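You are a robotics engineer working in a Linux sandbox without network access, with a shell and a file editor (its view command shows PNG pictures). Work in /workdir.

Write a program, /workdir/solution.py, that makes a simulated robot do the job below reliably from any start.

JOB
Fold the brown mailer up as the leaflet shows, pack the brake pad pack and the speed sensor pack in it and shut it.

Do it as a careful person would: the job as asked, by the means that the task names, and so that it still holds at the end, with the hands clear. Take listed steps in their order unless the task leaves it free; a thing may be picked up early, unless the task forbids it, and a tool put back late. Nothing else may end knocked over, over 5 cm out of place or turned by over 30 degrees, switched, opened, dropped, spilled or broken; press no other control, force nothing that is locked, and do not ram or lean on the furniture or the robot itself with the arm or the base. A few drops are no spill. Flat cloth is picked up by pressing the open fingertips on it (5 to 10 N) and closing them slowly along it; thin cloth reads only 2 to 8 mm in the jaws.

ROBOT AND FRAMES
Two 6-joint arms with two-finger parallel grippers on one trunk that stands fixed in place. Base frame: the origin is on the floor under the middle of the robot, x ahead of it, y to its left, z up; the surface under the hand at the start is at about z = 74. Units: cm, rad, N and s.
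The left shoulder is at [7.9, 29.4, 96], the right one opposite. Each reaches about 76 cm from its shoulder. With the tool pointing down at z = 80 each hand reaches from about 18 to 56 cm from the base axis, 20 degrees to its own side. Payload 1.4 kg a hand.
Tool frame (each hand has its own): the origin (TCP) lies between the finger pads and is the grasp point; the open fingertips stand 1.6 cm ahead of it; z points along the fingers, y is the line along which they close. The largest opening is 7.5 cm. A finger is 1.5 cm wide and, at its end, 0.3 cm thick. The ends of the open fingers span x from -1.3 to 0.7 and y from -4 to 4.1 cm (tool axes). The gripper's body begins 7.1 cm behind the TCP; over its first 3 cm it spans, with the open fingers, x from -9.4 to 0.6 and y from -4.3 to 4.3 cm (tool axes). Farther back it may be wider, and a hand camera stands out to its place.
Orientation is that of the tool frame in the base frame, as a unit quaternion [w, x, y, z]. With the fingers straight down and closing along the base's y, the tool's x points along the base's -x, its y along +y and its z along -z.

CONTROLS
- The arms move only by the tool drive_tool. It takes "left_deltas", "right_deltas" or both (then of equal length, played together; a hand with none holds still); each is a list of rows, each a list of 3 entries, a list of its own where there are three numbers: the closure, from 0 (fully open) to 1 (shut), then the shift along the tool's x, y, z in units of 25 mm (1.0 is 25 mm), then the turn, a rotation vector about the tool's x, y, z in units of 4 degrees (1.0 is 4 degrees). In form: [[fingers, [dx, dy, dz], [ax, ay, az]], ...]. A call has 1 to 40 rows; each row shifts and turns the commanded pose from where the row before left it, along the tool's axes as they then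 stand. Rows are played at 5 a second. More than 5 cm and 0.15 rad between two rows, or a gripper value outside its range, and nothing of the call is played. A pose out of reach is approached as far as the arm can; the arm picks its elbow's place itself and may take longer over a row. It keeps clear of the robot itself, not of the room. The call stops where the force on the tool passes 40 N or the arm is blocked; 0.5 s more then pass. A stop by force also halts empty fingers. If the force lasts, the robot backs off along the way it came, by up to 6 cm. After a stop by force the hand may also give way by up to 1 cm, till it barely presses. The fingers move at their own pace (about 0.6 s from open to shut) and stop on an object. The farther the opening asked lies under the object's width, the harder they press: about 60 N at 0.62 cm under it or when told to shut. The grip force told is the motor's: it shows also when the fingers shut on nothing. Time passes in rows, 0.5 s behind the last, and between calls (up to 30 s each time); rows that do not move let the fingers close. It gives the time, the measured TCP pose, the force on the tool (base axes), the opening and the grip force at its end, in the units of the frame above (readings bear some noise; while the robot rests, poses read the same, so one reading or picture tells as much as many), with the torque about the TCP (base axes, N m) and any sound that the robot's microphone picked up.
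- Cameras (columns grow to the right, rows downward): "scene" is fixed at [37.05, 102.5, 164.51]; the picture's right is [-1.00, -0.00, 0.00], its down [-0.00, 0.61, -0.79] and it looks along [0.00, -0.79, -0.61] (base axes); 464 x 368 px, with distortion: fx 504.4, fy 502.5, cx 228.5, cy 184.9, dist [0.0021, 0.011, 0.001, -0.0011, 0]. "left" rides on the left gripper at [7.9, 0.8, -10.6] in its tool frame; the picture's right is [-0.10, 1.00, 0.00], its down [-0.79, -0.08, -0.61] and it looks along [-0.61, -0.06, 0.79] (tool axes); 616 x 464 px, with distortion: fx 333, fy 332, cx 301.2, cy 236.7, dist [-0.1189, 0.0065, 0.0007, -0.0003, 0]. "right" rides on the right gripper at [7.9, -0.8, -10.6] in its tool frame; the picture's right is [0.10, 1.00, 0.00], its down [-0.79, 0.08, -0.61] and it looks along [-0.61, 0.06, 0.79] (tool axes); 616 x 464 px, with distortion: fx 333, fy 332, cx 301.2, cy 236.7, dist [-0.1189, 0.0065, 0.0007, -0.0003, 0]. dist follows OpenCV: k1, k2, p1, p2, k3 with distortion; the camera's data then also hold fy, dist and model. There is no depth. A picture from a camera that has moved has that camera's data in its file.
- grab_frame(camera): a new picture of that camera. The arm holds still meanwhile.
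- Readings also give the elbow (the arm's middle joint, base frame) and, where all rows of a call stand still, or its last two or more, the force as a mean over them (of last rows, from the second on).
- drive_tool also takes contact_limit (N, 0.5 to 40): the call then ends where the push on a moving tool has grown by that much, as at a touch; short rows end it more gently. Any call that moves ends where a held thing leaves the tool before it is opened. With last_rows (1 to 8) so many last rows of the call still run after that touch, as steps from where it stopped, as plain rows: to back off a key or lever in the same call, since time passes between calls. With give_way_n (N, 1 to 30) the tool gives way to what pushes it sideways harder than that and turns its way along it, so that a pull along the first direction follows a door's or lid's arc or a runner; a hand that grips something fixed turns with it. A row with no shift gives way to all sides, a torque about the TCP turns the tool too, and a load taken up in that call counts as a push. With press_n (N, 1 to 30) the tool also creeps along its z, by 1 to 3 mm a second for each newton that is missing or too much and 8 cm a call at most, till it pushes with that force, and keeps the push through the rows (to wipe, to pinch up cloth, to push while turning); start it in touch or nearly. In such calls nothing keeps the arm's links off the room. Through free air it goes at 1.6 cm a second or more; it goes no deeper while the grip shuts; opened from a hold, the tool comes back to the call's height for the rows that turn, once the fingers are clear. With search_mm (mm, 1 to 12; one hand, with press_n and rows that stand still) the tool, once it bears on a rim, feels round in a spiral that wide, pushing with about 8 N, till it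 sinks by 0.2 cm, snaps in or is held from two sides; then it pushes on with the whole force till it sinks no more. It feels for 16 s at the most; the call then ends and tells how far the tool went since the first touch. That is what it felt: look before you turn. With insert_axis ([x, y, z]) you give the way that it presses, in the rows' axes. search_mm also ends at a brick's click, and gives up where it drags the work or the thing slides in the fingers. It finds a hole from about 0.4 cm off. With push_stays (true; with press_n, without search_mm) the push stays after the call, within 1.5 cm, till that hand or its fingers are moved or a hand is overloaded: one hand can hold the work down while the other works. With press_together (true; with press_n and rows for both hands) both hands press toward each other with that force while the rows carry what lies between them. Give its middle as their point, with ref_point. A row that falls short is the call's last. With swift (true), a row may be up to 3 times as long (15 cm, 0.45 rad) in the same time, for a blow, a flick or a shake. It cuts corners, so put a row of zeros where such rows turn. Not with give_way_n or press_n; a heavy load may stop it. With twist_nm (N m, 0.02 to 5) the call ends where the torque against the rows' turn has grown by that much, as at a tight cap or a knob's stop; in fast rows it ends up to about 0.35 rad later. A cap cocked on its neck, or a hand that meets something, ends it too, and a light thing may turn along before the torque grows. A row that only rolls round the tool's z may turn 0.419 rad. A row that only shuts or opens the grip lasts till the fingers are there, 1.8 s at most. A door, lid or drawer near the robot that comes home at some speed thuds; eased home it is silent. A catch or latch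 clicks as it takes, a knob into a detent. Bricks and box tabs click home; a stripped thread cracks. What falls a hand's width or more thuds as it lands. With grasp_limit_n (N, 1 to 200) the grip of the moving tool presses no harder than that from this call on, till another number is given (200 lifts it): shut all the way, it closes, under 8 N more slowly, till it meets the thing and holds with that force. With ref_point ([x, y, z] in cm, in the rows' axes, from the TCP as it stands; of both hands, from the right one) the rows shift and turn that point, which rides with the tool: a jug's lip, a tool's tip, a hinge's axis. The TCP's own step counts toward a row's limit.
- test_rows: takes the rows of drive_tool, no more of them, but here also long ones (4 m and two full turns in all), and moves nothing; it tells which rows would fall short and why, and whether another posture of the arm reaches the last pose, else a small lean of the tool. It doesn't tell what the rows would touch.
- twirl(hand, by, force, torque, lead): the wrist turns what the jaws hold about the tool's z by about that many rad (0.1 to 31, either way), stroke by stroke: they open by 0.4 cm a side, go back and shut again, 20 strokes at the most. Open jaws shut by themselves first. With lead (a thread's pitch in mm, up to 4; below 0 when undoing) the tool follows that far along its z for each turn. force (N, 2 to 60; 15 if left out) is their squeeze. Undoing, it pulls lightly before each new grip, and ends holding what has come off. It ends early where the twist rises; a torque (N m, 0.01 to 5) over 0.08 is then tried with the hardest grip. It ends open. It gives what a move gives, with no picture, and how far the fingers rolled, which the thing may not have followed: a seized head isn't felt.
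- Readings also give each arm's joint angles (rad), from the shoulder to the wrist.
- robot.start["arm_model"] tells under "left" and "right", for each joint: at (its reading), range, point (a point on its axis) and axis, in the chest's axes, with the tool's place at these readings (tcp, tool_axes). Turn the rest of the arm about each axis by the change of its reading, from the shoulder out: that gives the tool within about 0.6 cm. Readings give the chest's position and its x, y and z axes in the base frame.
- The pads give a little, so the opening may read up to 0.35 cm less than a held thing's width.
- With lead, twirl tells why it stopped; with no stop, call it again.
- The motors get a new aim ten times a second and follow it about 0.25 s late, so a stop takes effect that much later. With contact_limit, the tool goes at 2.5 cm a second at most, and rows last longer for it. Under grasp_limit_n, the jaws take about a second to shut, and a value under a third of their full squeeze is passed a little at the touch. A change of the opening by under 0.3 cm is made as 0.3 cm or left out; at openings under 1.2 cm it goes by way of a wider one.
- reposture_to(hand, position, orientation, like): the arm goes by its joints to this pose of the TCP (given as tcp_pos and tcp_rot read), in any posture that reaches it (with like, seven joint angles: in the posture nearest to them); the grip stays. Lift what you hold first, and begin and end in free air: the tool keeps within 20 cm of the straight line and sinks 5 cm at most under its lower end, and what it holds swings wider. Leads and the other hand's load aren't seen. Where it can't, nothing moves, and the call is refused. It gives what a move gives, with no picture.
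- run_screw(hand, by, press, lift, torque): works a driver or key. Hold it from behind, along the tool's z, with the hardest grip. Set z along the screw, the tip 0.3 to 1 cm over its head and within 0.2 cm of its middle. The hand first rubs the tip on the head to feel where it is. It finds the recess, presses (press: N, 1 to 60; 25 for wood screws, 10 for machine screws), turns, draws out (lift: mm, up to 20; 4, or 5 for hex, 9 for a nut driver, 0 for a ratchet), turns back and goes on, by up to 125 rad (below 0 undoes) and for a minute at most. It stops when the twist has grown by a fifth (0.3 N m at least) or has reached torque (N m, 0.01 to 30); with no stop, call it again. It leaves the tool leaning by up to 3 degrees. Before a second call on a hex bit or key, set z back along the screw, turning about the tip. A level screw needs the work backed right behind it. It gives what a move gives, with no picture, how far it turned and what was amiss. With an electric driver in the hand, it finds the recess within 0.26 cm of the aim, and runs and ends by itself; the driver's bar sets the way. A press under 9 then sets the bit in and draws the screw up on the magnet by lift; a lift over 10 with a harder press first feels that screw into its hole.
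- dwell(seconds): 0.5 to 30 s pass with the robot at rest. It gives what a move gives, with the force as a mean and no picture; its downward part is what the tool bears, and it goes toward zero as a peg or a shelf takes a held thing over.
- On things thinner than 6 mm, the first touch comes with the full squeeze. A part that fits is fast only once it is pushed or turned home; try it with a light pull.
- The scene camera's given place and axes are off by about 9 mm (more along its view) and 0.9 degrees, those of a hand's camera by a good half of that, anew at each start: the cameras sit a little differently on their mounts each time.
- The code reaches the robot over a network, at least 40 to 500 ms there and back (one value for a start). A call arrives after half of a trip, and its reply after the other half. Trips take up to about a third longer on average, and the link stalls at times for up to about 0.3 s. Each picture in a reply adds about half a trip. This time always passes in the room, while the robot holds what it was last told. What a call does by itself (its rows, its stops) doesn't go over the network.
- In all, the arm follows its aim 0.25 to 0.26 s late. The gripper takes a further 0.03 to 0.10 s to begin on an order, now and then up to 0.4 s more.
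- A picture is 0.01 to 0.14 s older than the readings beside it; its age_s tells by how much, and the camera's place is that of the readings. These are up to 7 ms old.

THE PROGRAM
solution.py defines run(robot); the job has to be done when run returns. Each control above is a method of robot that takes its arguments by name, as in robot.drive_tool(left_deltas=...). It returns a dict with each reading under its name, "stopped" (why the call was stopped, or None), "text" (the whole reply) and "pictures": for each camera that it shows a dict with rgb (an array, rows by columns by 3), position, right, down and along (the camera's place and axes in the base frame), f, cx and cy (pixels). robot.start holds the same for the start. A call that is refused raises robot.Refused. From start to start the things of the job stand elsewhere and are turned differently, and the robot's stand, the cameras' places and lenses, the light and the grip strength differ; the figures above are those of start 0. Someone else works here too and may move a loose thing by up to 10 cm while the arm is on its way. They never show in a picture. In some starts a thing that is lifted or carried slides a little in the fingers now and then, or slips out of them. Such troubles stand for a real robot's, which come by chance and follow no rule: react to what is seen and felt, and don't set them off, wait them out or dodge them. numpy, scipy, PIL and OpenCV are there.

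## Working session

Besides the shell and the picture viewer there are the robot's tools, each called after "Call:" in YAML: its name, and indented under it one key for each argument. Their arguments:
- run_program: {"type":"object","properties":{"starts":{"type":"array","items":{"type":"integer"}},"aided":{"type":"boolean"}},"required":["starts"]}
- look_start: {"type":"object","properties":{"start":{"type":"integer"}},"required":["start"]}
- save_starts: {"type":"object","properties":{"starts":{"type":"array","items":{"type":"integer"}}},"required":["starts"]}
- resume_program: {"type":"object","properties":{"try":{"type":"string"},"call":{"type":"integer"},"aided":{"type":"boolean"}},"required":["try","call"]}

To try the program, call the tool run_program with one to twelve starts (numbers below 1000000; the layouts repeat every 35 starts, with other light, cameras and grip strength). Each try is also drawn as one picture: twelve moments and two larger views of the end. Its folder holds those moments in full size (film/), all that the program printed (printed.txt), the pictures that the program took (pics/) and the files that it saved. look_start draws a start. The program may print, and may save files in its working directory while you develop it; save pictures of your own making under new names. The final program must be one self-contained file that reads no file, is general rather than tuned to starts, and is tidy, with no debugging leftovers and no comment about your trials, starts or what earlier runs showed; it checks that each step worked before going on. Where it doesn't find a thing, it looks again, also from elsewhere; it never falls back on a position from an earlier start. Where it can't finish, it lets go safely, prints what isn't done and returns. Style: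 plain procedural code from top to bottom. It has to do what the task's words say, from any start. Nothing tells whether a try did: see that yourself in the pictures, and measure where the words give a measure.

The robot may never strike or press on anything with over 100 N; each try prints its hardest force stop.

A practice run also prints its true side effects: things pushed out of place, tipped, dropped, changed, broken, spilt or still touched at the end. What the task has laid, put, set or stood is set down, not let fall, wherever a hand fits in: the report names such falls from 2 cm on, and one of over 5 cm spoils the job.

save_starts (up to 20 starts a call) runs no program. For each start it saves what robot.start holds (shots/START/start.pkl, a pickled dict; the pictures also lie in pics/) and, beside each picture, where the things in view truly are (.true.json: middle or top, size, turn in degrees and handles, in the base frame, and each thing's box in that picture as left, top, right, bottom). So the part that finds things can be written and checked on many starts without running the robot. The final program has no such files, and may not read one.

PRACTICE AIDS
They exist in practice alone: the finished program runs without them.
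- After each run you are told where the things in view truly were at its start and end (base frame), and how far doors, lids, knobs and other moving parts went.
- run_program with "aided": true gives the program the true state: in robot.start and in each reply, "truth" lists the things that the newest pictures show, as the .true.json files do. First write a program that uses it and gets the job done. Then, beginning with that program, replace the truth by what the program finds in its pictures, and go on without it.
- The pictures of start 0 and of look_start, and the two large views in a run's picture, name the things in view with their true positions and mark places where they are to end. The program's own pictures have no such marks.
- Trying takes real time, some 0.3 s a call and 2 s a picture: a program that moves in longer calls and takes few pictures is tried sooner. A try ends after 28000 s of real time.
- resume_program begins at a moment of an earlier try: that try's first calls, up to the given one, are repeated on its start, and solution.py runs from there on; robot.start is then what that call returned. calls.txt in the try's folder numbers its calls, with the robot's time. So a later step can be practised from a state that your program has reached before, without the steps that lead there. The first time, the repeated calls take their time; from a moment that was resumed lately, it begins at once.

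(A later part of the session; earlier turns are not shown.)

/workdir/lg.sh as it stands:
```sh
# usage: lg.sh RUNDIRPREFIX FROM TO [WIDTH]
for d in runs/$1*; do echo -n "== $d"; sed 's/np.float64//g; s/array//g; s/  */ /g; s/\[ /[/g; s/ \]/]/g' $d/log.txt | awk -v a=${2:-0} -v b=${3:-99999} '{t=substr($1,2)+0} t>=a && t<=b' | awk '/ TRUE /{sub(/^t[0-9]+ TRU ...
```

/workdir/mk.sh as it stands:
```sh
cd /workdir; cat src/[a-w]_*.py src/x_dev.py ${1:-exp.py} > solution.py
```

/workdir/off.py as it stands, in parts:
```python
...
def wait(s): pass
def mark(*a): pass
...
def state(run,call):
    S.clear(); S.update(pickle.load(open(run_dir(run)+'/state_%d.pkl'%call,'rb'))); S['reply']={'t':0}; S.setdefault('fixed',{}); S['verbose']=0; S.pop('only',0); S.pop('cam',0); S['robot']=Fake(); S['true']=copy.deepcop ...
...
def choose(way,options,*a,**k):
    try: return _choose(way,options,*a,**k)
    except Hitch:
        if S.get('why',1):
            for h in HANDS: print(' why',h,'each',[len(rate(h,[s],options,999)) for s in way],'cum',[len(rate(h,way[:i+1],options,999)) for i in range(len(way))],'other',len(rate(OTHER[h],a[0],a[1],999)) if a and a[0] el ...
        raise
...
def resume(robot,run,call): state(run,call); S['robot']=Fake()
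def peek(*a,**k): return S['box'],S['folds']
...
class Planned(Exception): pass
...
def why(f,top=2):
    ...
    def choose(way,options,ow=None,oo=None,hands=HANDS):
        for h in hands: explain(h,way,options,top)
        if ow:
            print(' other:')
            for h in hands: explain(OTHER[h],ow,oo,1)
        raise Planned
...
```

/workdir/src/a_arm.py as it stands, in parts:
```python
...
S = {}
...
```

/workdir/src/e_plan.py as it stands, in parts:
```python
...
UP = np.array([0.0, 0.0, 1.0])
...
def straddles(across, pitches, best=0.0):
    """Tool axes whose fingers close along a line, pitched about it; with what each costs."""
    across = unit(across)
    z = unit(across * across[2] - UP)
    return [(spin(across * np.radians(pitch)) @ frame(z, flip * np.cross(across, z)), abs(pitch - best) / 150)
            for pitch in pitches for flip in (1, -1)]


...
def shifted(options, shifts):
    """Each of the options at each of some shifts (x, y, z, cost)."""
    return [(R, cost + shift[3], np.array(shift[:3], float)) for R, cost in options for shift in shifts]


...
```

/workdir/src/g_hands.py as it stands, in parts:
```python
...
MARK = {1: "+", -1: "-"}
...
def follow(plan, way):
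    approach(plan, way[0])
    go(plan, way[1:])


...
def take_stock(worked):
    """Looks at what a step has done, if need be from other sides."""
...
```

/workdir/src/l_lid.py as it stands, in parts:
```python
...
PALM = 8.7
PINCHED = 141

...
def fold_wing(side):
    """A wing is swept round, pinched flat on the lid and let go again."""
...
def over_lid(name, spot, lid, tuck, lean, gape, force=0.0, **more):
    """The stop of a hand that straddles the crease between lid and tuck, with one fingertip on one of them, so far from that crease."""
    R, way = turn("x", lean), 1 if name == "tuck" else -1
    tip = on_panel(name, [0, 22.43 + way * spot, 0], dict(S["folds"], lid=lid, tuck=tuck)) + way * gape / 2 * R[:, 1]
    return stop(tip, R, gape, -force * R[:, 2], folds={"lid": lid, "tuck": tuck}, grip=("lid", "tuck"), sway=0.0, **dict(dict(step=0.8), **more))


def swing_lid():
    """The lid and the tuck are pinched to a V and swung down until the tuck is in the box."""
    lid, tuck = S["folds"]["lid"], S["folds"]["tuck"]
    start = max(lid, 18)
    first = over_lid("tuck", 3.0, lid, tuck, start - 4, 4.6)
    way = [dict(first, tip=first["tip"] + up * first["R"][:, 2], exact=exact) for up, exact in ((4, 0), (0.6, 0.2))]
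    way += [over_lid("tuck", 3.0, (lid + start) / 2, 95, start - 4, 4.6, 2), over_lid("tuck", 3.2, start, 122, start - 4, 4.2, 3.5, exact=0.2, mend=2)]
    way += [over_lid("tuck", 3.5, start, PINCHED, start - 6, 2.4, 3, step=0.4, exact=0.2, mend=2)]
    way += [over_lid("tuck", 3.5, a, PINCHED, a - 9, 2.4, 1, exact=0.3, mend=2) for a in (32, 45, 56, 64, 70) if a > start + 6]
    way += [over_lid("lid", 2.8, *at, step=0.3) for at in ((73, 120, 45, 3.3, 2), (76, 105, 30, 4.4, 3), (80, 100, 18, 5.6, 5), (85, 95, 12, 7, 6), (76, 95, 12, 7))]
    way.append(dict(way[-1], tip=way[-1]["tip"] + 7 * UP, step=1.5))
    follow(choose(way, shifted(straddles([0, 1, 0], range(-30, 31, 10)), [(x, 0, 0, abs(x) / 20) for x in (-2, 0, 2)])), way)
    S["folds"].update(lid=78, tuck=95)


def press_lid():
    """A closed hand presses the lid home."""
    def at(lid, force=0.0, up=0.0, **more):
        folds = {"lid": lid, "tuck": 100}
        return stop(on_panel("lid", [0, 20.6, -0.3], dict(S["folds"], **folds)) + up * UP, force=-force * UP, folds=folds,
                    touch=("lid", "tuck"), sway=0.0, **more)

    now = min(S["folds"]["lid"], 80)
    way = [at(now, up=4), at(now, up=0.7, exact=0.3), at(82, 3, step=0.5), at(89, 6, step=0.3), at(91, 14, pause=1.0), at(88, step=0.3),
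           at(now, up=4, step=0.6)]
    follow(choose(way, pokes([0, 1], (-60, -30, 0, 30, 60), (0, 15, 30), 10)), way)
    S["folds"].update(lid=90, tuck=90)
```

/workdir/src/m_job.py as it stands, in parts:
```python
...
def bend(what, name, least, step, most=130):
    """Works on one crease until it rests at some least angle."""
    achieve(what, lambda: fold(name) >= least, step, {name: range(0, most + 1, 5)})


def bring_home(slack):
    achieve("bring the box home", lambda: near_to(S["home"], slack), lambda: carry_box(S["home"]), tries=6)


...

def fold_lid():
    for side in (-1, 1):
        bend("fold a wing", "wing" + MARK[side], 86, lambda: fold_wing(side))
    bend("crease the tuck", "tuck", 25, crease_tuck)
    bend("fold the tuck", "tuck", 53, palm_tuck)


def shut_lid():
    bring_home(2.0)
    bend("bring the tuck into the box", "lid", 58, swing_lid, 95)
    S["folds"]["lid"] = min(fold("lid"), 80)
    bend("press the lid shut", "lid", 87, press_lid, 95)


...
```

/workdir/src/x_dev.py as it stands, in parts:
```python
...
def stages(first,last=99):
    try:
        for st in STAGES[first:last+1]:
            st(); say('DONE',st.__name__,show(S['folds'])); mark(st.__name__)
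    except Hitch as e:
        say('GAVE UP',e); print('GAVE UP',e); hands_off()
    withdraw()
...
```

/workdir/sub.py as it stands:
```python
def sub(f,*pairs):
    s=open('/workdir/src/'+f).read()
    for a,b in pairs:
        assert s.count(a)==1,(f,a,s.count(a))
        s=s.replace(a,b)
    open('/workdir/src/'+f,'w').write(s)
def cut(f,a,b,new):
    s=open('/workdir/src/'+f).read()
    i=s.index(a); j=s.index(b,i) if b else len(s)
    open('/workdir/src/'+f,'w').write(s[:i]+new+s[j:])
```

```bash
cd /workdir; python3 - <<'E'
exec(open('/workdir/sub.py').read())
cut('l_lid.py','def swing_lid(','def press_lid','''def onto_tuck(lid):
    """The way of a hand that comes down on the tuck, until it straddles the crease, and leads the lid to an angle."""
    now, tuck = S["folds"]["lid"], S["folds"]["tuck"]
    first = over_lid("tuck", 3.0, now, tuck, lid - 3, 4.6)
    way = [dict(first, tip=first["tip"] + up * first["R"][:, 2], exact=exact) for up, exact in ((4, 0), (0.6, 0.2))]
    push = (PINCHED - tuck) / 16
    return way + [over_lid("tuck", 3.0, (now + lid) / 2, (tuck + PINCHED) / 2, lid - 3, 4.6, push / 2),
                  over_lid("tuck", 3.0, lid, PINCHED, lid - 3, 4.4, push, exact=0.2, mend=2)]


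def over_crease(way):
    follow(choose(way, shifted(straddles([0, 1, 0], range(-30, 31, 10)), [(x, 0, 0, abs(x) / 20) for x in (-2, 0, 2)])), way)


def pinch_tuck():
    """The tuck is pinched flat on the lid, so that it springs back square."""
    lid = max(S["folds"]["lid"], 13)
    way = onto_tuck(lid) + [over_lid("tuck", 3.2, lid, *at, step=0.4) for at in ((140, lid - 2, 2.6, 3), (160, lid, 1.4, 1.5), (172, lid, 0.7))]
    way.append(dict(way[-1], opening=0.0, pause=0.6))
    way += [over_lid("tuck", 3.0, *at) for at in ((lid, 140, lid - 2, 3), (lid, 110, lid - 3, 4.6), (lid / 2, 85, lid - 3, 4.6))]
    way.append(dict(way[-1], tip=way[-1]["tip"] + 4 * UP))
    over_crease(way)
    S["folds"]["tuck"] = 98


def swing_lid():
    """The lid and the tuck are pinched to a V and swung down until the tuck is in the box."""
    start = max(S["folds"]["lid"], 18)
    way = onto_tuck(start) + [over_lid("tuck", 3.0, start, PINCHED, start - 6, 2.9, 1, step=0.4, pause=0.2)]
    way += [over_lid("tuck", 3.0, a, PINCHED, a - 10, 2.8, 1, exact=0.3, mend=2) for a in (32, 45, 56, 64, 70) if a > start + 6]
    way += [over_lid("lid", 2.2, *at, step=0.3) for at in ((73, 105, 38, 3.5, 2), (78, 100, 20, 5, 4), (84, 100, 12, 6.5, 5), (76, 100, 12, 6.5))]
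    way.append(dict(way[-1], tip=way[-1]["tip"] + 7 * UP, step=1.5))
    over_crease(way)
    S["folds"].update(lid=78)


''')
sub('l_lid.py',("PINCHED = 141","PINCHED = 117"))
cut('m_job.py','def fold_lid','def shut_lid','''def fold_lid():
    bend("crease the tuck", "tuck", 25, crease_tuck)
    bend("fold the tuck", "tuck", 50, palm_tuck)
    bend("pinch the tuck", "tuck", 84, pinch_tuck)
    for side in (-1, 1):
        bend("fold a wing", "wing" + MARK[side], 86, lambda: fold_wing(side))


''')
E
cat > /tmp/t.py <<'E'
exec(open('/workdir/off.py').read())
state('092_start3',536); stages(5)
state('092_start3',536); S['folds']['tuck']=100; why(lambda: fold_wing(-1)); why(lambda: fold_wing(1))
E
python3 /tmp/t.py
```

```text
t0 plan right 0.92 [4. 0. 0.] tilt90 az-150 | [-4.  0.  0.] tilt90 az50
t44 plan left 1.00 [-4.  0.  0.] tilt0 az0 
t67 plan left 1.00 [0. 0. 0.] tilt20 az0 
t88 plan left 0.44 [0. 0. 0.] tilt90 az-30 | [6. 0. 0.] tilt90 az100
t122 plan right 0.44 [0. 0. 0.] tilt90 az-140 | [-6.  0.  0.] tilt90 az80
t155 DONE fold_lid front=89 back=90 tuck=98 fe+=90 be+=90 wing+=95 outer+=90 top+=82 inner+=98 fe-=90 be-=90 wing-=95 outer-=90 top-=82 inner-=98
t155 plan left 0.61 [0. 0. 0.] tilt10 az0 
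t184 plan left 1.00 [0. 0. 0.] tilt15 az90 
t199 DONE shut_lid front=89 back=90 lid=90 tuck=90 fe+=90 be+=90 wing+=95 outer+=90 top+=82 inner+=98 fe-=90 be-=90 wing-=95 outer-=90 top-=82 inner-=98
 left 0.84 tilt90 az-30 | 1:1.0 wing-/fing; 7:joint1.0 q[ 0.3 -1.   1.9]; 8:joint0.8 q[ 0.3 -1.   1.9]; 9:joint0.8 q[ 0.3 -1.   1.9]; 10:joint1.1 q[ 0.4 -1.   1.9]
 left 0.71 tilt90 az-40 | 1:0.7 wing-/fing
 other:
 right 0.59 tilt90 az100 | 0:0.6 tuck/body; 1:0.6 tuck/body; 2:0.6 tuck/body; 3:0.6 tuck/body; 4:0.6 tuck/body; 5:0.6 tuck/body; 6:0.6 tuck/body; 7:0.6 tuck/body; 8:0.6 tuck/body; 9:0.6 tuck/body; 10:0.6 tuck/body; 11:0.6 tuck/body; 12:0.6 tuck/body; 13:0.6 tuck/body; 14:0.6 tuck/fing; 15:0.6 tuck/body; 16:0.6 tuck/body
 right 1.03 tilt90 az-140 | 5:joint1.3 q[ 0.5  0.9 -1.8]; 6:joint1.1 q[ 0.5  0.9 -1.9]; 7:joint1.0 q[ 0.5  0.8 -1.9]; 8:joint1.0 q[ 0.5  0.8 -1.9]; 9:joint1.2 q[ 0.5  0.9 -1.8]
 right 0.84 tilt90 az-150 | 6:joint1.0 q[ 0.3  1.  -1.9]; 7:joint0.8 q[ 0.3  1.  -1.9]; 8:joint0.8 q[ 0.3  1.  -1.9]; 9:joint1.1 q[ 0.4  1.  -1.9]
 other:
 left 0.59 tilt90 az80 | 0:0.6 tuck/body; 1:0.6 tuck/body; 2:0.6 tuck/body; 3:0.6 tuck/body; 4:0.6 tuck/body; 5:0.6 tuck/body; 6:0.6 tuck/body; 7:0.6 tuck/body; 8:0.6 tuck/body; 9:0.6 tuck/body; 10:0.6 tuck/body; 11:0.6 tuck/body; 12:0.6 tuck/body; 13:0.6 tuck/fing; 14:0.6 tuck/body; 15:0.6 tuck/body
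```

```bash
cd /workdir; cat > exp.py <<'E'
def run(robot):
    resume(robot,'092_start3',536)
    bend("crease the tuck", "tuck", 25, crease_tuck)
    bend("fold the tuck", "tuck", 50, palm_tuck)
    S.update(verbose=3,cam=('scene','right'))
    bend("pinch the tuck", "tuck", 84, pinch_tuck)
    S.update(verbose=2,cam=('scene','left'),only='left')
    bend("fold a wing", "wing-", 86, lambda: fold_wing(-1))
    S.update(verbose=0); S.pop('only')
    bend("fold a wing", "wing+", 86, lambda: fold_wing(1))
    bring_home(2.0)
    S.update(verbose=3,cam=('scene','right'))
    swing_lid(); S['verbose']=0; take_stock({"lid":range(0,96,5)}); mark('swung')
    press_lid(); take_stock({"lid":range(0,96,5)}); wait(20); peek('a',('left','right'))
E
sh mk.sh
```

```text
(no output)
```

Call:
resume_program:
  try: "092_start3"
  call: 536
  aided: true

```text
start 3: the program crashed; ended at 1189 s after 94 calls; force stops 0; side effects: none; picture: runs/098_start3/film.png
truly, at the start (base frame, cm): brown mailer middle [45.9, -7.3, 74.1], turned 99.0 degrees; brake pad pack middle [37.6, 42.4, 74.8], turned -130.0 degrees; brown mailer inside top [45.5, -7.4, 74.3], turned 99.0 degrees; speed sensor pack middle [32.6, -32.7, 74.8], turned -109.0 degrees; brown mailer lid middle [29.2, -10.0, 74.1], turned to -0.0 degrees (shut 90.0, open 0.0); brown mailer left lid wing middle [30.7, -20.2, 74.1], turned to 0.0 degrees (shut 90.0, open 0.0); brown mailer back wall middle [37.4, -8.7, 74.1], turned to -0.0 degrees (shut 90.0, open 0.0); brown mailer tuck flap middle [21.2, -11.3, 74.1], turned to -0.0 degrees (shut 90.0, open 0.0); brown mailer left back ear middle [39.4, -20.0, 74.1], turned to 0.0 degrees (shut 90.0, open 0.0); brown mailer right lid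 wing middle [27.5, 0.2, 74.1], turned to 0.0 degrees (shut 90.0, open 0.0); brown mailer right back ear middle [35.8, 2.7, 74.1], turned to 0.0 degrees (shut 90.0, open 0.0); brown mailer left outer wall middle [47.8, -19.4, 74.1], turned to -0.0 degrees (shut 90.0, open 0.0); brown mailer left wall top middle [48.3, -22.6, 74.1], turned to 0.0 degrees (shut 90.0, open 0.0); brown mailer left inner wall middle [48.8, -25.8, 74.1], turned to 0.0 degrees (shut 90.0, open 0.0); brown mailer right outer wall middle [44.0, 4.8, 74.1], turned to -0.0 degrees (shut 90.0, open 0.0); brown mailer front wall middle [54.3, -6.0, 74.1], turned to 0.0 degrees (shut 90.0, open 0.0)
truly, at the end (base frame, cm): brown mailer middle [43.3, 0.5, 74.1], turned -88.0 degrees; brake pad pack middle [42.4, 3.6, 75.1], turned -178.0 degrees; brown mailer inside top [43.7, 0.5, 74.3], turned -88.0 degrees; speed sensor pack middle [43.1, -2.9, 75.1], turned -178.0 degrees; brown mailer right lid wing middle [47.6, -9.3, 85.5], turned to 37.4 degrees (shut 90.0, open 0.0); brown mailer left lid wing middle [48.3, 10.9, 85.5], turned to 0.3 degrees (shut 90.0, open 0.0); brown mailer right wall top middle [43.5, -8.6, 80.0], turned to 79.8 degrees (shut 90.0, open 0.0); brown mailer left wall top middle [43.0, 9.5, 80.0], turned to 83.1 degrees (shut 90.0, open 0.0); brown mailer right outer wall middle [43.5, -8.9, 77.1], turned to 89.6 degrees (shut 90.0, open 0.0); brown mailer right inner wall middle [43.5, -8.2, 77.2], turned to 99.3 degrees (shut 90.0, open 0.0); brown mailer left front ear middle [39.8, 9.4, 76.9], turned to 89.5 degrees (shut 90.0, open 0.0); brown mailer left outer wall middle [43.0, 9.8, 77.1], turned to 89.6 degrees (shut 90.0, open 0.0); brown mailer left inner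 wall middle [43.0, 9.1, 77.2], turned to 96.1 degrees (shut 90.0, open 0.0); brown mailer tuck flap middle [45.9, 0.5, 90.4], turned to 99.8 degrees (shut 90.0, open 0.0); brown mailer lid middle [48.6, 0.6, 85.4], turned to 1.0 degrees (shut 90.0, open 0.0); brown mailer front wall middle [37.6, 0.3, 77.0], turned to 89.7 degrees (shut 90.0, open 0.0)
truly, parts that move: brown mailer lid turns from 90 (shut) to 0 (open) degrees: -0 at the start, -1 to 13.6 on the way, 1 at the end; brown mailer left lid wing turns from 90 (shut) to 0 (open) degrees: 0 at the start, 0 to 0.5 on the way, 0.3 at the end; brown mailer back wall turns from 90 (shut) to 0 (open) degrees: -0 at the start, -0 to 135.3 on the way, 91.1 at the end; brown mailer tuck flap turns from 90 (shut) to 0 (open) degrees: -0 at the start, -0 to 172 on the way, 99.8 at the end; brown mailer left back ear turns from 90 (shut) to 0 (open) degrees: 0 at the start, -0.6 to 161.1 on the way, 89.5 at the end; brown mailer right lid wing turns from 90 (shut) to 0 (open) degrees: 0 at the start, -8.8 to 37.5 on the way, 37.4 at the end; brown mailer right back ear turns from 90 (shut) to 0 (open) degrees: 0 at the start, -0.2 to 155.8 on the way, 89.5 at the end; brown mailer left outer wall turns from 90 (shut) to 0 (open) degrees: -0 at the start, -0.5 to 90.5 on the way, 89.6 at the end
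fold a wing: the hands find no room for this
fold a wing: the hands find no room for this
fold a wing: the hands find no room for this
fold a wing: the hands find no room for this
Traceback (most recent call last):
  File "solution.py", line 2122, in run
    bend("fold a wing", "wing-", 86, lambda: fold_wing(-1))
    ~~~~^^^^^^^^^^^^^^^^^^^^^^^^^^^^^^^^^^^^^^^^^^^^^^^^^^^
  File "solution.py", line 1901, in bend
    achieve(what, lambda: fold(name) >= least, step, {name: range(0, most + 1, 5)})
    ~~~~~~~^^^^^^^^^^^^^^^^^^^^^^^^^^^^^^^^^^^^^^^^^^^^^^^^^^^^^^^^^^^^^^^^^^^^^^^^
  File "solution.py", line 1090, in achieve
    raise Hitch("could not " + what)
<run_path>.Hitch: could not fold a wing
```

```bash
cd /workdir; sh lg.sh 098 0 9999 160 | sed 's/ F \[[^]]*\]//'
```

```text
== runs/098_start3
t1044 plan right 0.92 [4. 0. 0.] tilt90 az-150 | [-4. 0. 0.] tilt90 az50
t1056 obs541 lr 0.90 [42.2 -0.9 -92.1] err[0.5 -0.7 -1.] 
t1074 obs551 r 0.64 [42. -0. -88.5] err[0.6 -0.7 -0.3] wing+=34/37 
t1109 obs566 lr 0.90 [42. 0.2 -89.1] err[0.6 -0.6 -1.] wing+=34/37 tuck=31/37  M566
t1109 plan left 1.00 [-4. 0. 0.] tilt0 az0 
t1120 obs570 lr 0.94 [42.1 0.1 -89.3] err[0.6 -0.6 -1.1] tuck=33/37 wing+=34/37 
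t1142 obs577 lr 0.90 [43.6 -0.1 -88.9] err[0.5 -0.6 -1.] wing+=34/37 tuck=63/65  M577
t1142 plan left 1.00 [0. 0. 0.] tilt30 az0 
t1153 obs581 lr 0.91 [43.5 -0.1 -88.9] err[0.4 -0.6 -1.1] wing+=33/37 
t1155 [0. 5. 19.4] l tip [0. 4.8 19.4] op 4.61 0.1 => [43.1 0.4 -87.8] front=90 back=90 tuck=65 fe+?=90 be+?=90 wing+=37 outer+=90 top+=80 inne
t1156 [-0. 3.6 17.] l tip [-0.1 3.8 17.1] op 4.61 0.0 => [43.1 0.4 -87.9] lid=5 tuck=94
t1161 [-0. 3. 15.2] l tip [-0.1 2.8 14.8] op 4.3 0.0 => [43.1 0.4 -87.8] lid=8 tuck=120
t1163 [-0. 2.9 14.1] l tip [-0.1 3. 14.6] op 2.4 1.5 => [43.1 0.4 -87.8] tuck=138
t1164 [-0. 3.3 13.7] l tip [0. 3.8 14.4] op 1.39 3.3 => [43.1 0.4 -87.8] tuck=162
t1167 STOP row 3 (left hand): the held thing left the tool 
t1168 [-0. 3.7 13.5] l tip [0.1 3.9 14.4] op 0.77 4.1 => [43.8 0.4 -87.4] back=91 lid=12 tuck=169
t1170 [-0. 3.7 13.5] l tip [0.2 3.7 14.3] op 0.5 52.8 => [43.9 0.4 -87.7] tuck=172
t1171 [-0. 3.2 14.3] l tip [0.1 3.3 14.6] op 3.0 1.2 => [43.2 0.4 -88.3] lid=5 tuck=138
t1172 [-0. 2.9 15.5] l tip [0. 3.1 15.2] op 4.61 0.5 => [43.3 0.5 -88.3] lid=3 tuck=117
t1174 [-0. 3.7 17.3] l tip [0.3 3.6 17.4] op 4.61 0.0 => [43.3 0.5 -88.4] tuck=100
t1176 [-0. 3.7 21.3] l tip [0.3 3.6 21.2] op 4.61 0.0 => [43.3 0.5 -88.4] 
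t1185 obs622 lr 0.95 [43.6 -0.1 -89.2] err[0.4 -0.6 -0.7] wing+=33/37 tuck=98/100  M622
t1185 ! fold a wing: the hands find no room for this
t1185 obs624 lr 0.95 [43.6 -0.2 -89.2] err[0.3 -0.6 -0.8] wing+=33/37 wing-=0/0  M624
t1185 ! fold a wing: the hands find no room for this
t1185 obs626 lr 0.94 [43.5 -0.2 -89.2] err[0.3 -0.6 -0.8] wing+=33/37 wing-=0/0  M626
t1185 ! fold a wing: the hands find no room for this
t1185 obs628 lr 0.94 [43.5 -0.2 -89.2] err[0.2 -0.6 -0.8] wing+=33/37 wing-=0/0  M628
t1185 ! fold a wing: the hands find no room for this
t1185 obs630 lr 0.94 [43.5 -0.1 -89.2] err[0.2 -0.6 -0.8] wing+=33/37 wing-=0/0  M630
```

```bash
cd /workdir; ls; wc -l src/*; cat exp.py; cat mk.sh
```

```text
cal0.pkl
cal10.pkl
cal_off.py
err0.pkl
err0.py
err1.py
exp.py
exp_a.py
exp_lift.py
fit0.py
kin.py
kp.py
last.sh
lg.sh
lib0.py
mk.sh
mos.py
off.py
old
ov.py
ov2.py
pics
pr.sh
runs
shots
sm.py
solution.py
src
start0
sub.py
t.py
t2.py
tips0.py
tips1.py
top.py
tr.py
v
   290 src/a_arm.py
   140 src/d_model.py
   201 src/e_plan.py
   334 src/f_cam.py
   131 src/g_hands.py
   116 src/h_find.py
   140 src/i_packs.py
   114 src/j_place.py
   297 src/k_fold.py
   127 src/l_lid.py
   101 src/m_job.py
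   123 src/x_dev.py
  2114 total
def run(robot):
    resume(robot,'092_start3',536)
    bend("crease the tuck", "tuck", 25, crease_tuck)
    bend("fold the tuck", "tuck", 50, palm_tuck)
    S.update(verbose=3,cam=('scene','right'))
    bend("pinch the tuck", "tuck", 84, pinch_tuck)
    S.update(verbose=2,cam=('scene','left'),only='left')
    bend("fold a wing", "wing-", 86, lambda: fold_wing(-1))
    S.update(verbose=0); S.pop('only')
    bend("fold a wing", "wing+", 86, lambda: fold_wing(1))
    bring_home(2.0)
    S.update(verbose=3,cam=('scene','right'))
    swing_lid(); S['verbose']=0; take_stock({"lid":range(0,96,5)}); mark('swung')
    press_lid(); take_stock({"lid":range(0,96,5)}); wait(20); peek('a',('left','right'))
cd /workdir; cat src/[a-w]_*.py src/x_dev.py ${1:-exp.py} > solution.py
```

```bash
cd /workdir; cat src/a_arm.py src/d_model.py
```

```text
import cv2
import numpy as np
from scipy.optimize import least_squares
from scipy.spatial.transform import Rotation

TABLE = 74.0
HANDS = ("left", "right")
SIDE = {"left": 1, "right": -1}
OTHER = {"left": "right", "right": "left"}
DOWN = np.diag([-1.0, 1.0, -1.0])
TIP = 1.6
JAW = 7.5
BACKLASH = np.array([3.2, 1.5, 0.5, 3.3, 3.3, 4.5]) * 1e-3
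DRAG_UP = np.array([6.0, 23.0, 13.0, 22.0, 19.0, 19.0]) * 1e-3
DRAG_DOWN = np.array([6.0, 29.0, 20.0, 24.0, 20.0, 19.0]) * 1e-3
STIFFNESS = np.array([80.0, 80.0, 80.0, 10.0, 10.0, 10.0])
# An arm's errors: joint offsets, camera shift and turn, sag of four joints, shoulder shift and turn.
ERROR_MEAN = np.r_[np.zeros(12), 0.008, 0.009, 0.011, -0.005, 0, 0, 0, 0, -0.008, 0]
ERROR_SPREAD = np.r_[0.012, 0.02, 0.02, 0.035, 0.035, 0.04, [0.5] * 3, [0.008] * 3, [0.006] * 4, 0.6, 0.4, 0.25, [0.006] * 3]

S = {}


class Hitch(Exception):
    """A step could not be done this time."""


# ---------------------------------------------------------------- geometry

def turn(axis, degrees):
    return Rotation.from_euler(axis, degrees, degrees=True).as_matrix()


def spin(vector):
    return cv2.Rodrigues(np.asarray(vector, float))[0]


def unspin(R):
    return Rotation.from_matrix(R).as_rotvec()


def unit(v):
    v = np.asarray(v, float)
    return v / np.linalg.norm(v)


def frame(z, x):
    z = unit(z)
    x = unit(np.asarray(x, float) - z * np.dot(x, z))
    return np.c_[x, np.cross(z, x), z]


def wrap(degrees):
    return (degrees + 180.0) % 360.0 - 180.0


# ---------------------------------------------------------------- the arms

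def about(axis, angle):
    """The turn about one of the three axes, for any number of angles."""
    R = np.zeros(np.shape(angle) + (3, 3))
    a, b = (axis + 1) % 3, (axis + 2) % 3
    R[..., axis, axis] = 1
    R[..., a, a] = R[..., b, b] = np.cos(angle)
    R[..., b, a] = np.sin(angle)
    R[..., a, b] = -R[..., b, a]
    return R


def links(hand, q):
    """The shoulder, the elbow, the forearm's end and the wrist, for any number of postures."""
    slopes = np.stack([0 * q[..., 0] + np.pi / 2, q[..., 1], q[..., 1] + q[..., 2] - 0.2402, q[..., 1:4].sum(-1)])
    lengths = np.array([2, 26.4, 25.22, 7.4]).reshape((4,) + (1,) * (q.ndim - 1))
    out, up = np.cumsum(lengths * np.sin(slopes), 0), np.cumsum(lengths * np.cos(slopes), 0)
    return np.stack([6 + out * np.cos(q[..., 0]), 30 * SIDE[hand] + out * np.sin(q[..., 0]), 96 + up], -1)


def forward(hand, q):
    """The TCP's pose at the given joint angles, as the robot reckons it."""
    R = about(2, q[..., 0]) @ about(1, q[..., 1:4].sum(-1) - np.pi) @ about(0, q[..., 4]) @ about(2, q[..., 5]) @ DOWN
    return links(hand, q)[3] + 16.63 * R[..., 2] + 4.4 * R[..., 0], R


def inverse(hand, p, R):
    """The joint angles for poses, and the room that is left to the nearest limit (below 0: out of reach)."""
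    w = p - 16.63 * R[..., 2] - 4.4 * R[..., 0] - [6, 30 * SIDE[hand], 96]
    yaw = np.arctan2(w[..., 1], w[..., 0])
    M = about(2, -yaw) @ R @ DOWN
    pitch, roll = np.arctan2(M[..., 0, 2], M[..., 2, 2]), np.arctan2(M[..., 1, 0], M[..., 1, 1])
    lean = -np.arcsin(np.clip(M[..., 1, 2], -1, 1))
    out, up = np.hypot(w[..., 0], w[..., 1]) - 2 + 7.4 * np.sin(pitch), w[..., 2] + 7.4 * np.cos(pitch)
    span = np.hypot(out, up)
    bend = np.arccos(np.clip((span ** 2 - 26.4 ** 2 - 25.22 ** 2) / (2 * 26.4 * 25.22), -1, 1))
    shoulder = np.arctan2(out, up) - np.arctan2(25.22 * np.sin(bend), 26.4 + 25.22 * np.cos(bend))
    elbow = bend + 0.2402
    q = np.stack([yaw, shoulder, elbow, pitch - shoulder - elbow + np.pi, lean, roll], -1)
    return q, np.min([(51.62 - span) / 10, 1.536 - abs(q[..., 3]), 1.536 - abs(lean), 2.06 - abs(roll), 3.05 - elbow], 0)


def deflection(q, errors):
    """How far the links stand from what the motors read: offsets, and sag under their own weight."""
    pitch = q[1] + q[2] + q[3] - np.pi
    wrist = -np.sin(pitch) * (7.4 + 5.6 * np.cos(q[4]))
    elbow = wrist + 50.4 * np.sin(q[1] + q[2] - 0.2402)
    shoulder = elbow + 92.4 * np.sin(q[1])
    load = np.array([shoulder / 100, elbow / 50, wrist / 10, np.sin(q[4]) * np.cos(pitch)])
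    return errors[:6] + np.r_[0, errors[12:16] * load, 0]


def true_pose(hand, q, lag=0.0, errors=None):
    errors = S[hand]["errors"] if errors is None else errors
    p, R = forward(hand, q + deflection(q, errors) - BACKLASH * lag)
    foot, lean = np.array([6, 30 * SIDE[hand], 92.0]), spin(errors[19:22])
    return foot + lean @ (p - foot) + errors[16:19], lean @ R


def joints_for(hand, p, R):
    """The motor angles that truly bring the TCP to a pose, and the room left to the limits."""
    errors = S[hand]["errors"]
    foot, lean = np.array([6, 30 * SIDE[hand], 92.0]), spin(errors[19:22])
    q, room = inverse(hand, foot + lean.T @ (p - errors[16:19] - foot), lean.T @ R)
    q = q - deflection(q - deflection(q, errors), errors)
    return q, min(room, 1.536 - abs(q[3]), 1.536 - abs(q[4]), 2.06 - abs(q[5]))


def jacobian(hand, q):
    p, R = forward(hand, q)
    moved = [forward(hand, q + 1e-5 * e) for e in np.eye(6)]
    return np.array([np.r_[a - p, unspin(B @ R.T)] for a, B in moved]).T / 1e-5


def effort(hand, q, force):
    """How far the motors have to aim beyond q for the fingertips to push with a force."""
    if not np.any(force):
        return np.zeros(6)
    moment = np.cross(TIP * forward(hand, q)[1][:, 2], force[:3]) + 100 * force[3:]
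    return jacobian(hand, q).T @ np.r_[force[:3], moment] / 100 / STIFFNESS


def listen(reply):
    S["clicks"] += str(reply.get("heard")).count("click")
    return reply


def take_readings(reply):
    S["reply"] = listen(reply)
    for hand in HANDS:
        arm, j, side = S[hand], reply[hand + "_joint angles"], SIDE[hand]
        arm["q"] = np.array([-side * j[0], j[1], j[3], j[4], side * (j[5] - np.pi / 2), side * j[6]])
        arm["opening"], arm["squeeze"] = reply[hand + "_opening"], reply[hand + "_finger_force"]
        arm.setdefault("aim", arm["q"].copy())
        arm.setdefault("asked", arm["opening"])
        pull = arm["aim"] - arm["q"] - effort(hand, arm["q"], arm["force"])
        arm["lag"] = np.clip(pull / np.where(pull > 0, DRAG_UP, DRAG_DOWN), -1, 1)


def set_up(robot):
    S.clear()
    S.update(robot=robot, box=np.array([200.0, 0, 0]), home=np.array([43.0, 0, -90]), folds=dict(FLAT), packs={}, clicks=0, fixed={},
             inside=np.full(GRID.shape[:2], 99.0), apart=np.full(GRID.shape[:2], 99.0),
             spread=np.diag(np.r_[np.zeros(FOLDS.stop), ERROR_SPREAD, ERROR_SPREAD] ** 2))
    for hand in HANDS:
        S[hand] = {"errors": ERROR_MEAN.copy(), "force": np.zeros(6), "load": 0.0, "whites": []}
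    take_readings(robot.start)


def pose_of(hand):
    """Where the fingertips truly are, and the tool's axes."""
    p, R = true_pose(hand, S[hand]["q"], S[hand]["lag"])
    return p + TIP * R[:, 2], R


def play(aims):
    """Plays, for each hand named, a list of (motor aim, opening). Says whether all of it was played."""
    count = max(len(steps) for steps in aims.values())
    steps = {hand: [(S[hand]["aim"], None)] + list(s) + [s[-1]] * (count - len(s)) for hand, s in aims.items()}
    rows, ends = {hand: [] for hand in aims}, {hand: [] for hand in aims}
    for k in range(count):
        parts = 1
        for hand, s in steps.items():
            (p0, R0), (p1, R1) = forward(hand, s[k][0]), forward(hand, s[k + 1][0])
            parts = max(parts, int(max(np.linalg.norm(p1 - p0) / 4.6, np.linalg.norm(unspin(R0.T @ R1)) / 0.14)) + 1)
        for hand, s in steps.items():
            between, closure = np.linspace(s[k][0], s[k + 1][0], parts + 1), float(np.clip(1 - s[k + 1][1] / JAW, 0, 1))
            for q0, q1 in zip(between[:-1], between[1:]):
                (p0, R0), (p1, R1) = forward(hand, q0), forward(hand, q1)
                rows[hand].append([closure, (R0.T @ (p1 - p0) / 2.5).tolist(), (np.degrees(unspin(R0.T @ R1)) / 4).tolist()])
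                ends[hand].append((q1, s[k + 1][1]))
    total = len(next(iter(rows.values())))
    for first in range(0, total, 40):
        last = min(first + 40, total) - 1
        reply = S["robot"].drive_tool(**{hand + "_deltas": rows[hand][first:last + 1] for hand in rows})
        for hand in rows:
            S[hand]["aim"], S[hand]["asked"] = ends[hand][last]
        take_readings(reply)
        dev_reply(reply)
        if reply["stopped"] or "out of reach" in reply["text"]:
            idle = {hand: [(q, S[hand]["asked"]) for q in np.linspace(S[hand]["q"], S[hand]["aim"], 6)[1:]]
                    for hand in HANDS if hand not in rows and S[hand]["force"].any()}
            S["harmless"] = any(why in (reply["stopped"] or "") for why in ("left the tool", "blocked"))
            for hand in HANDS if reply["stopped"] else rows:
                S[hand].update(aim=S[hand]["q"].copy(), force=S[hand]["force"] * (S["harmless"] and hand in idle))
            if S["harmless"] and idle:
                play(idle)
            return False
    return True


def within_limits(q):
    return np.clip(q, [-2.5, -1.5, 0.27, -1.53, -1.53, -2.05], [2.5, 2.05, 3.04, 1.53, 1.53, 2.05])


def against_friction(hand, route):
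    """For a route of (posture, opening, force), motor aims that lead each joint by its friction and its load."""
    arm = S[hand]
    lag, before, aims = arm["lag"], arm["q"], []
    for q, opening, force in route:
        lag = np.clip(lag + (q - before) / 0.003, -1, 1)
        before, arm["force"] = q, force
        lead = lag * (np.where(lag > 0, DRAG_UP, DRAG_DOWN) + BACKLASH) + effort(hand, q, force)
        aims.append((within_limits(q + lead), opening))
    return aims


def stop(tip, R=np.eye(3), opening=0.0, force=(0, 0, 0), step=1.5, exact=0.0, **more):
    """A point on a hand's way: step is its pace there in cm a row, exact how near it has to come."""
    return dict(tip=np.asarray(tip, float), R=R, opening=opening, force=np.r_[force, 0, 0, 0.0][:6], step=step, exact=exact, **more)


def route_through(hand, way):
    route, last = [], stop(*pose_of(hand), opening=S[hand]["asked"], force=S[hand]["force"])
    for goal in way:
        swing = unspin(last["R"].T @ goal["R"])
        rows = max(np.linalg.norm(goal["tip"] - last["tip"]) / goal["step"], np.linalg.norm(swing) / min(0.13, 0.1 * goal["step"]),
                   np.linalg.norm(goal["force"] - last["force"]) / 3, abs(goal["opening"] - last["opening"]) / goal["step"] / 1.5)
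        rows = goal.get("rows", int(rows) + 1)
        for t in np.arange(1, rows + 1) / rows:
            tip, opening, force = [last[key] + (goal[key] - last[key]) * t for key in ("tip", "opening", "force")]
            R = last["R"] @ spin(swing * t)
            q, room = joints_for(hand, tip - TIP * R[:, 2], R)
            if room < -0.1:
                raise Hitch("a pose is out of the %s arm's reach" % hand)
            route.append((q, opening, force))
        last = goal
    return route


def move(hand, way):
    """Takes the fingertips along a way of stops. Says whether nothing stopped them."""
    first = 0
    for k, goal in enumerate(way):
        if goal["exact"] or goal.get("pause") or S.get('verbose',0)>1 or k == len(way) - 1:
            for _ in range(3):
                aims = against_friction(hand, route_through(hand, way[first:k + 1]))
                if play({hand: aims + aims[-1:] * int(goal.get("pause", 0) / 0.2)}):
                    break
                first += int(np.argmin([np.linalg.norm(pose_of(hand)[0] - s["tip"]) for s in way[first:k + 1]]))
                if not S["harmless"] or np.linalg.norm(pose_of(hand)[0] - way[first]["tip"]) > 3:
                    return False
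            if goal["exact"]:
                settle(hand, goal)
            dev_stop(hand, goal)
            if np.linalg.norm(pose_of(hand)[0] - goal["tip"]) > goal.get("near", 99):
                return False
            first = k + 1
    return True


def settle(hand, goal, tries=4):
    """Corrects each joint by what it still misses."""
    arm = S[hand]
    wanted = joints_for(hand, goal["tip"] - TIP * goal["R"][:, 2], goal["R"])[0]
    for _ in range(tries):
        if not goal["exact"] < np.linalg.norm(pose_of(hand)[0] - goal["tip"]) < goal.get("mend", 1.2):
            break
        miss = wanted - (arm["q"] - BACKLASH * arm["lag"])
        drag = np.where(miss > 0, DRAG_UP, -DRAG_DOWN)
        rest = arm["q"] + effort(hand, arm["q"], arm["force"])
        aim = np.where((arm["aim"] - rest) / drag > 0.4, arm["aim"] + miss, rest + miss + 0.8 * drag)
        aim = np.where(np.abs(miss) > [0.0012, 0.0015, 0.0015, 0.003, 0.004, 0.01], aim, arm["aim"])
        if not play({hand: [(within_limits(aim), arm["asked"])]}):
            break


def jaws(hand, opening, rows=2):
    play({hand: [(S[hand]["aim"], opening)] * rows})


def wait(seconds):
    take_readings(S["robot"].dwell(seconds=seconds))


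# ---------------------------------------------------------------- the mailer

def panel_table():
    """Each panel's parent, a point on its crease, the way it points from there, and its corners, all lying flat."""
    def both(half):
        return half + [(-x, y) for x, y in half[::-1]]

    table = {"base": (None, (0, 5.65), (0, -1), both([(9.32, -5.65), (9.32, 5.65)])),
             "front": ("base", (0, -5.65), (0, -1), both([(9, -11.37), (9, -5.65)])),
             "back": ("base", (0, 5.65), (0, 1), both([(9, 5.65), (9, 11.45)])),
             "lid": ("back", (0, 11.45), (0, 1), both([(8.2, 11.45), (8.2, 22.43)])),
             "tuck": ("lid", (0, 22.43), (0, 1), both([(7.75, 22.43), (7.75, 25.2), (7.4, 26.4), (6.6, 27.25), (5.6, 27.5)]))}
    ear = [(9, 5.98), (14.1, 5.98), (14.1, 9.65), (11.6, 11.05), (9, 11.2)]
    for side, mark in ((1, "+"), (-1, "-")):
        for name, parent, corners in (
                ("front ear", "front", [(x, -y) for x, y in ear]),
                ("back ear", "back", ear),
                ("wing", "lid", [(8.2, 11.7), (9.2, 11.9), (10.2, 12.55), (11.3, 13.7), (13, 16.2), (13, 20.05), (8.2, 21.7)]),
                ("outer", "base", [(9.32, -5.8), (15.12, -5.8), (15.12, 5.8), (9.32, 5.8)]),
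                ("top", "outer" + mark, [(15.12, -5.42), (15.8, -5.42), (15.8, 5.42), (15.12, 5.42)]),
                ("inner", "top" + mark, [(15.8, -5.42), (21.3, -5.1), (21.3, 5.1), (15.8, 5.42)])):
            table[name + mark] = (parent, (side * corners[0][0], 0), (side, 0), [(side * x, y) for x, y in corners])
    panels = {}
    for name, (parent, crease, outward, corners) in table.items():
        corners = np.array(corners, float)
        sides = np.roll(corners, -1, 0) - corners
        normals = sides[:, ::-1] * [1, -1] / np.linalg.norm(sides, axis=1)[:, None]
        normals *= np.sign(((corners - corners.mean(0)) * normals).sum(1))[:, None]
        panels[name] = {"parent": parent, "crease": np.r_[crease, MID], "axis": np.cross(np.r_[outward, 0.0], [0, 0, 1.0]),
                        "corners": corners, "normals": normals, "limits": (corners * normals).sum(1)}
    return panels


MID = 0.15
PANELS = panel_table()
FLAT = {name: 0.0 for name in PANELS}


def box_frame(box):
    """The mailer's origin and axes from its x, y, heading and, where it is lifted, its height."""
    return np.array([box[0], box[1], TABLE + sum(box[3:])]), turn("z", box[2])


def folded(folds):
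    """For each panel, the turn and shift that take it from lying flat to where it is, in the mailer's frame."""
    places = {None: (np.eye(3), np.zeros(3))}
    for name, panel in PANELS.items():
        R, t = places[panel["parent"]]
        own = spin(panel["axis"] * np.radians(folds[name]))
        places[name] = (R @ own, t + R @ (panel["crease"] - own @ panel["crease"]))
    return places


def on_panel(name, point, folds):
    R, t = folded(folds)[name]
    return R @ np.asarray(point, float) + t


def gaps_to_card(points, folds):
    """For each panel, its name and how far points, in the mailer's frame, are from it."""
    for name, (R, t) in list(folded(folds).items())[1:]:
        local = (points - t) @ R
        beside = np.maximum((local[..., :2] @ PANELS[name]["normals"].T - PANELS[name]["limits"]).max(-1), 0)
        yield name, np.hypot(beside, local[..., 2] - MID) - MID


# ---------------------------------------------------------------- the table, as a map with one cell a centimetre

GRID = np.stack(np.meshgrid(np.arange(-20, 105.0), np.arange(-90, 91.0), TABLE, indexing="ij"), -1)[:, :, 0]


def cell(points):
    cells = np.clip(np.round(np.asarray(points)[..., :2] - GRID[0, 0, :2]), 0, np.array(GRID.shape[:2]) - 1).astype(int)
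    return cells[..., 0], cells[..., 1]


def gap_to_things(points):
    """How far points are from the things that are no part of the job; these are low or lean away."""
    return S["apart"][cell(points)] + 0.45 * (points[..., 2] - TABLE)


def distance_out(mask):
    """How far each cell is outside a region; below 0 within it."""
    mask = mask.astype(np.uint8)
    return np.clip(cv2.distanceTransform(1 - mask, cv2.DIST_L2, 5) - cv2.distanceTransform(mask, cv2.DIST_L2, 5), -99, 99)


def largest(mask):
    _, labels, stats, _ = cv2.connectedComponentsWithStats(mask.astype(np.uint8))
    return labels == 1 + stats[1:, 4].argmax() if mask.any() else mask > 0


def hull_of(mask):
    hull = np.zeros(mask.shape, np.uint8)
    if mask.any():
        cv2.fillConvexPoly(hull, cv2.convexHull(np.argwhere(mask)[:, ::-1].astype(np.int32)), 1)
    return hull > 0


def opened(mask, size):
    return cv2.morphologyEx(mask.astype(np.uint8), cv2.MORPH_OPEN, np.ones((size, size))) > 0


def grown(mask, size):
    return cv2.dilate(mask.astype(np.uint8), np.ones((size, size))) > 0


# ---------------------------------------------------------------- the arms' bulk, as balls (x, y, z, radius)

def finger_balls():
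    balls = []
    for depth, thick, back in ((0.2, 0.35, 0.7), (0.9, 0.5, 1.4), (1.7, 0.65, 2.2), (2.6, 0.9, 3.0), (3.6, 1.25, 4.0),
                               (4.8, 1.7, 5.2), (6.0, 2.3, 7.2), (7.2, 2.9, 9.4)):
        for x in np.linspace(0.65 - thick / 2, thick / 2 - back, min(int((back + 0.65) / 0.9) + 1, 4)):
            balls.append([x, thick / 2, TIP - depth, thick / 2])
    return np.array(balls)


FINGER = finger_balls()
BODY = np.array([[x, y, -8.1, 1.7] for x in (-8, -5.6, -3.2, -0.8) for y in (-3.2, 0, 3.2)]
                + [[-4.4, 0, -11, 3.1], [-4.4, 0, -14, 3.1], [8.8, 0, -11.8, 2.3], [5.5, 0, -13, 1.2], [2, 0, -13, 1.2]])
# The balls that make up each finger, the hand, its camera, the wrist, the forearm and the upper arm.
LIMBS = [np.arange(len(FINGER)), len(FINGER) + np.arange(len(FINGER))] + [
    2 * len(FINGER) + np.array(limb) for limb in (range(14), (14, 15, 16), (17, 18, 22), range(22, 28), (19, 20, 21))]


def arm_balls(hand, q, opening):
    """The balls of an arm, in the base frame, for any number of postures; the fingers' come first."""
    p, R = forward(hand, q)
    fingers = FINGER + [0, opening / 2, 0, 0]
    own = np.r_[fingers, fingers * [1, -1, 1, 1], BODY]
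    centres = p[..., None, :] + own[:, :3] @ np.swapaxes(R, -1, -2)
    shoulder, elbow, knuckle, wrist = links(hand, q)
    hinge = about(2, q[..., 0])[..., 1]
    crook = elbow + 0.24 * np.cross(knuckle - elbow, hinge)
    chain = [wrist, wrist + 0.7 * np.cross(wrist - knuckle, hinge), elbow, (elbow + shoulder) / 2, 0.75 * elbow + 0.25 * shoulder]
    chain += [knuckle + (crook - knuckle) * t for t in (0, 0.2, 0.4, 0.6, 0.8, 1)]
    return np.concatenate([centres, np.stack(chain, -2)], -2), np.r_[own[:, 3], [3.7] * len(chain)]
```

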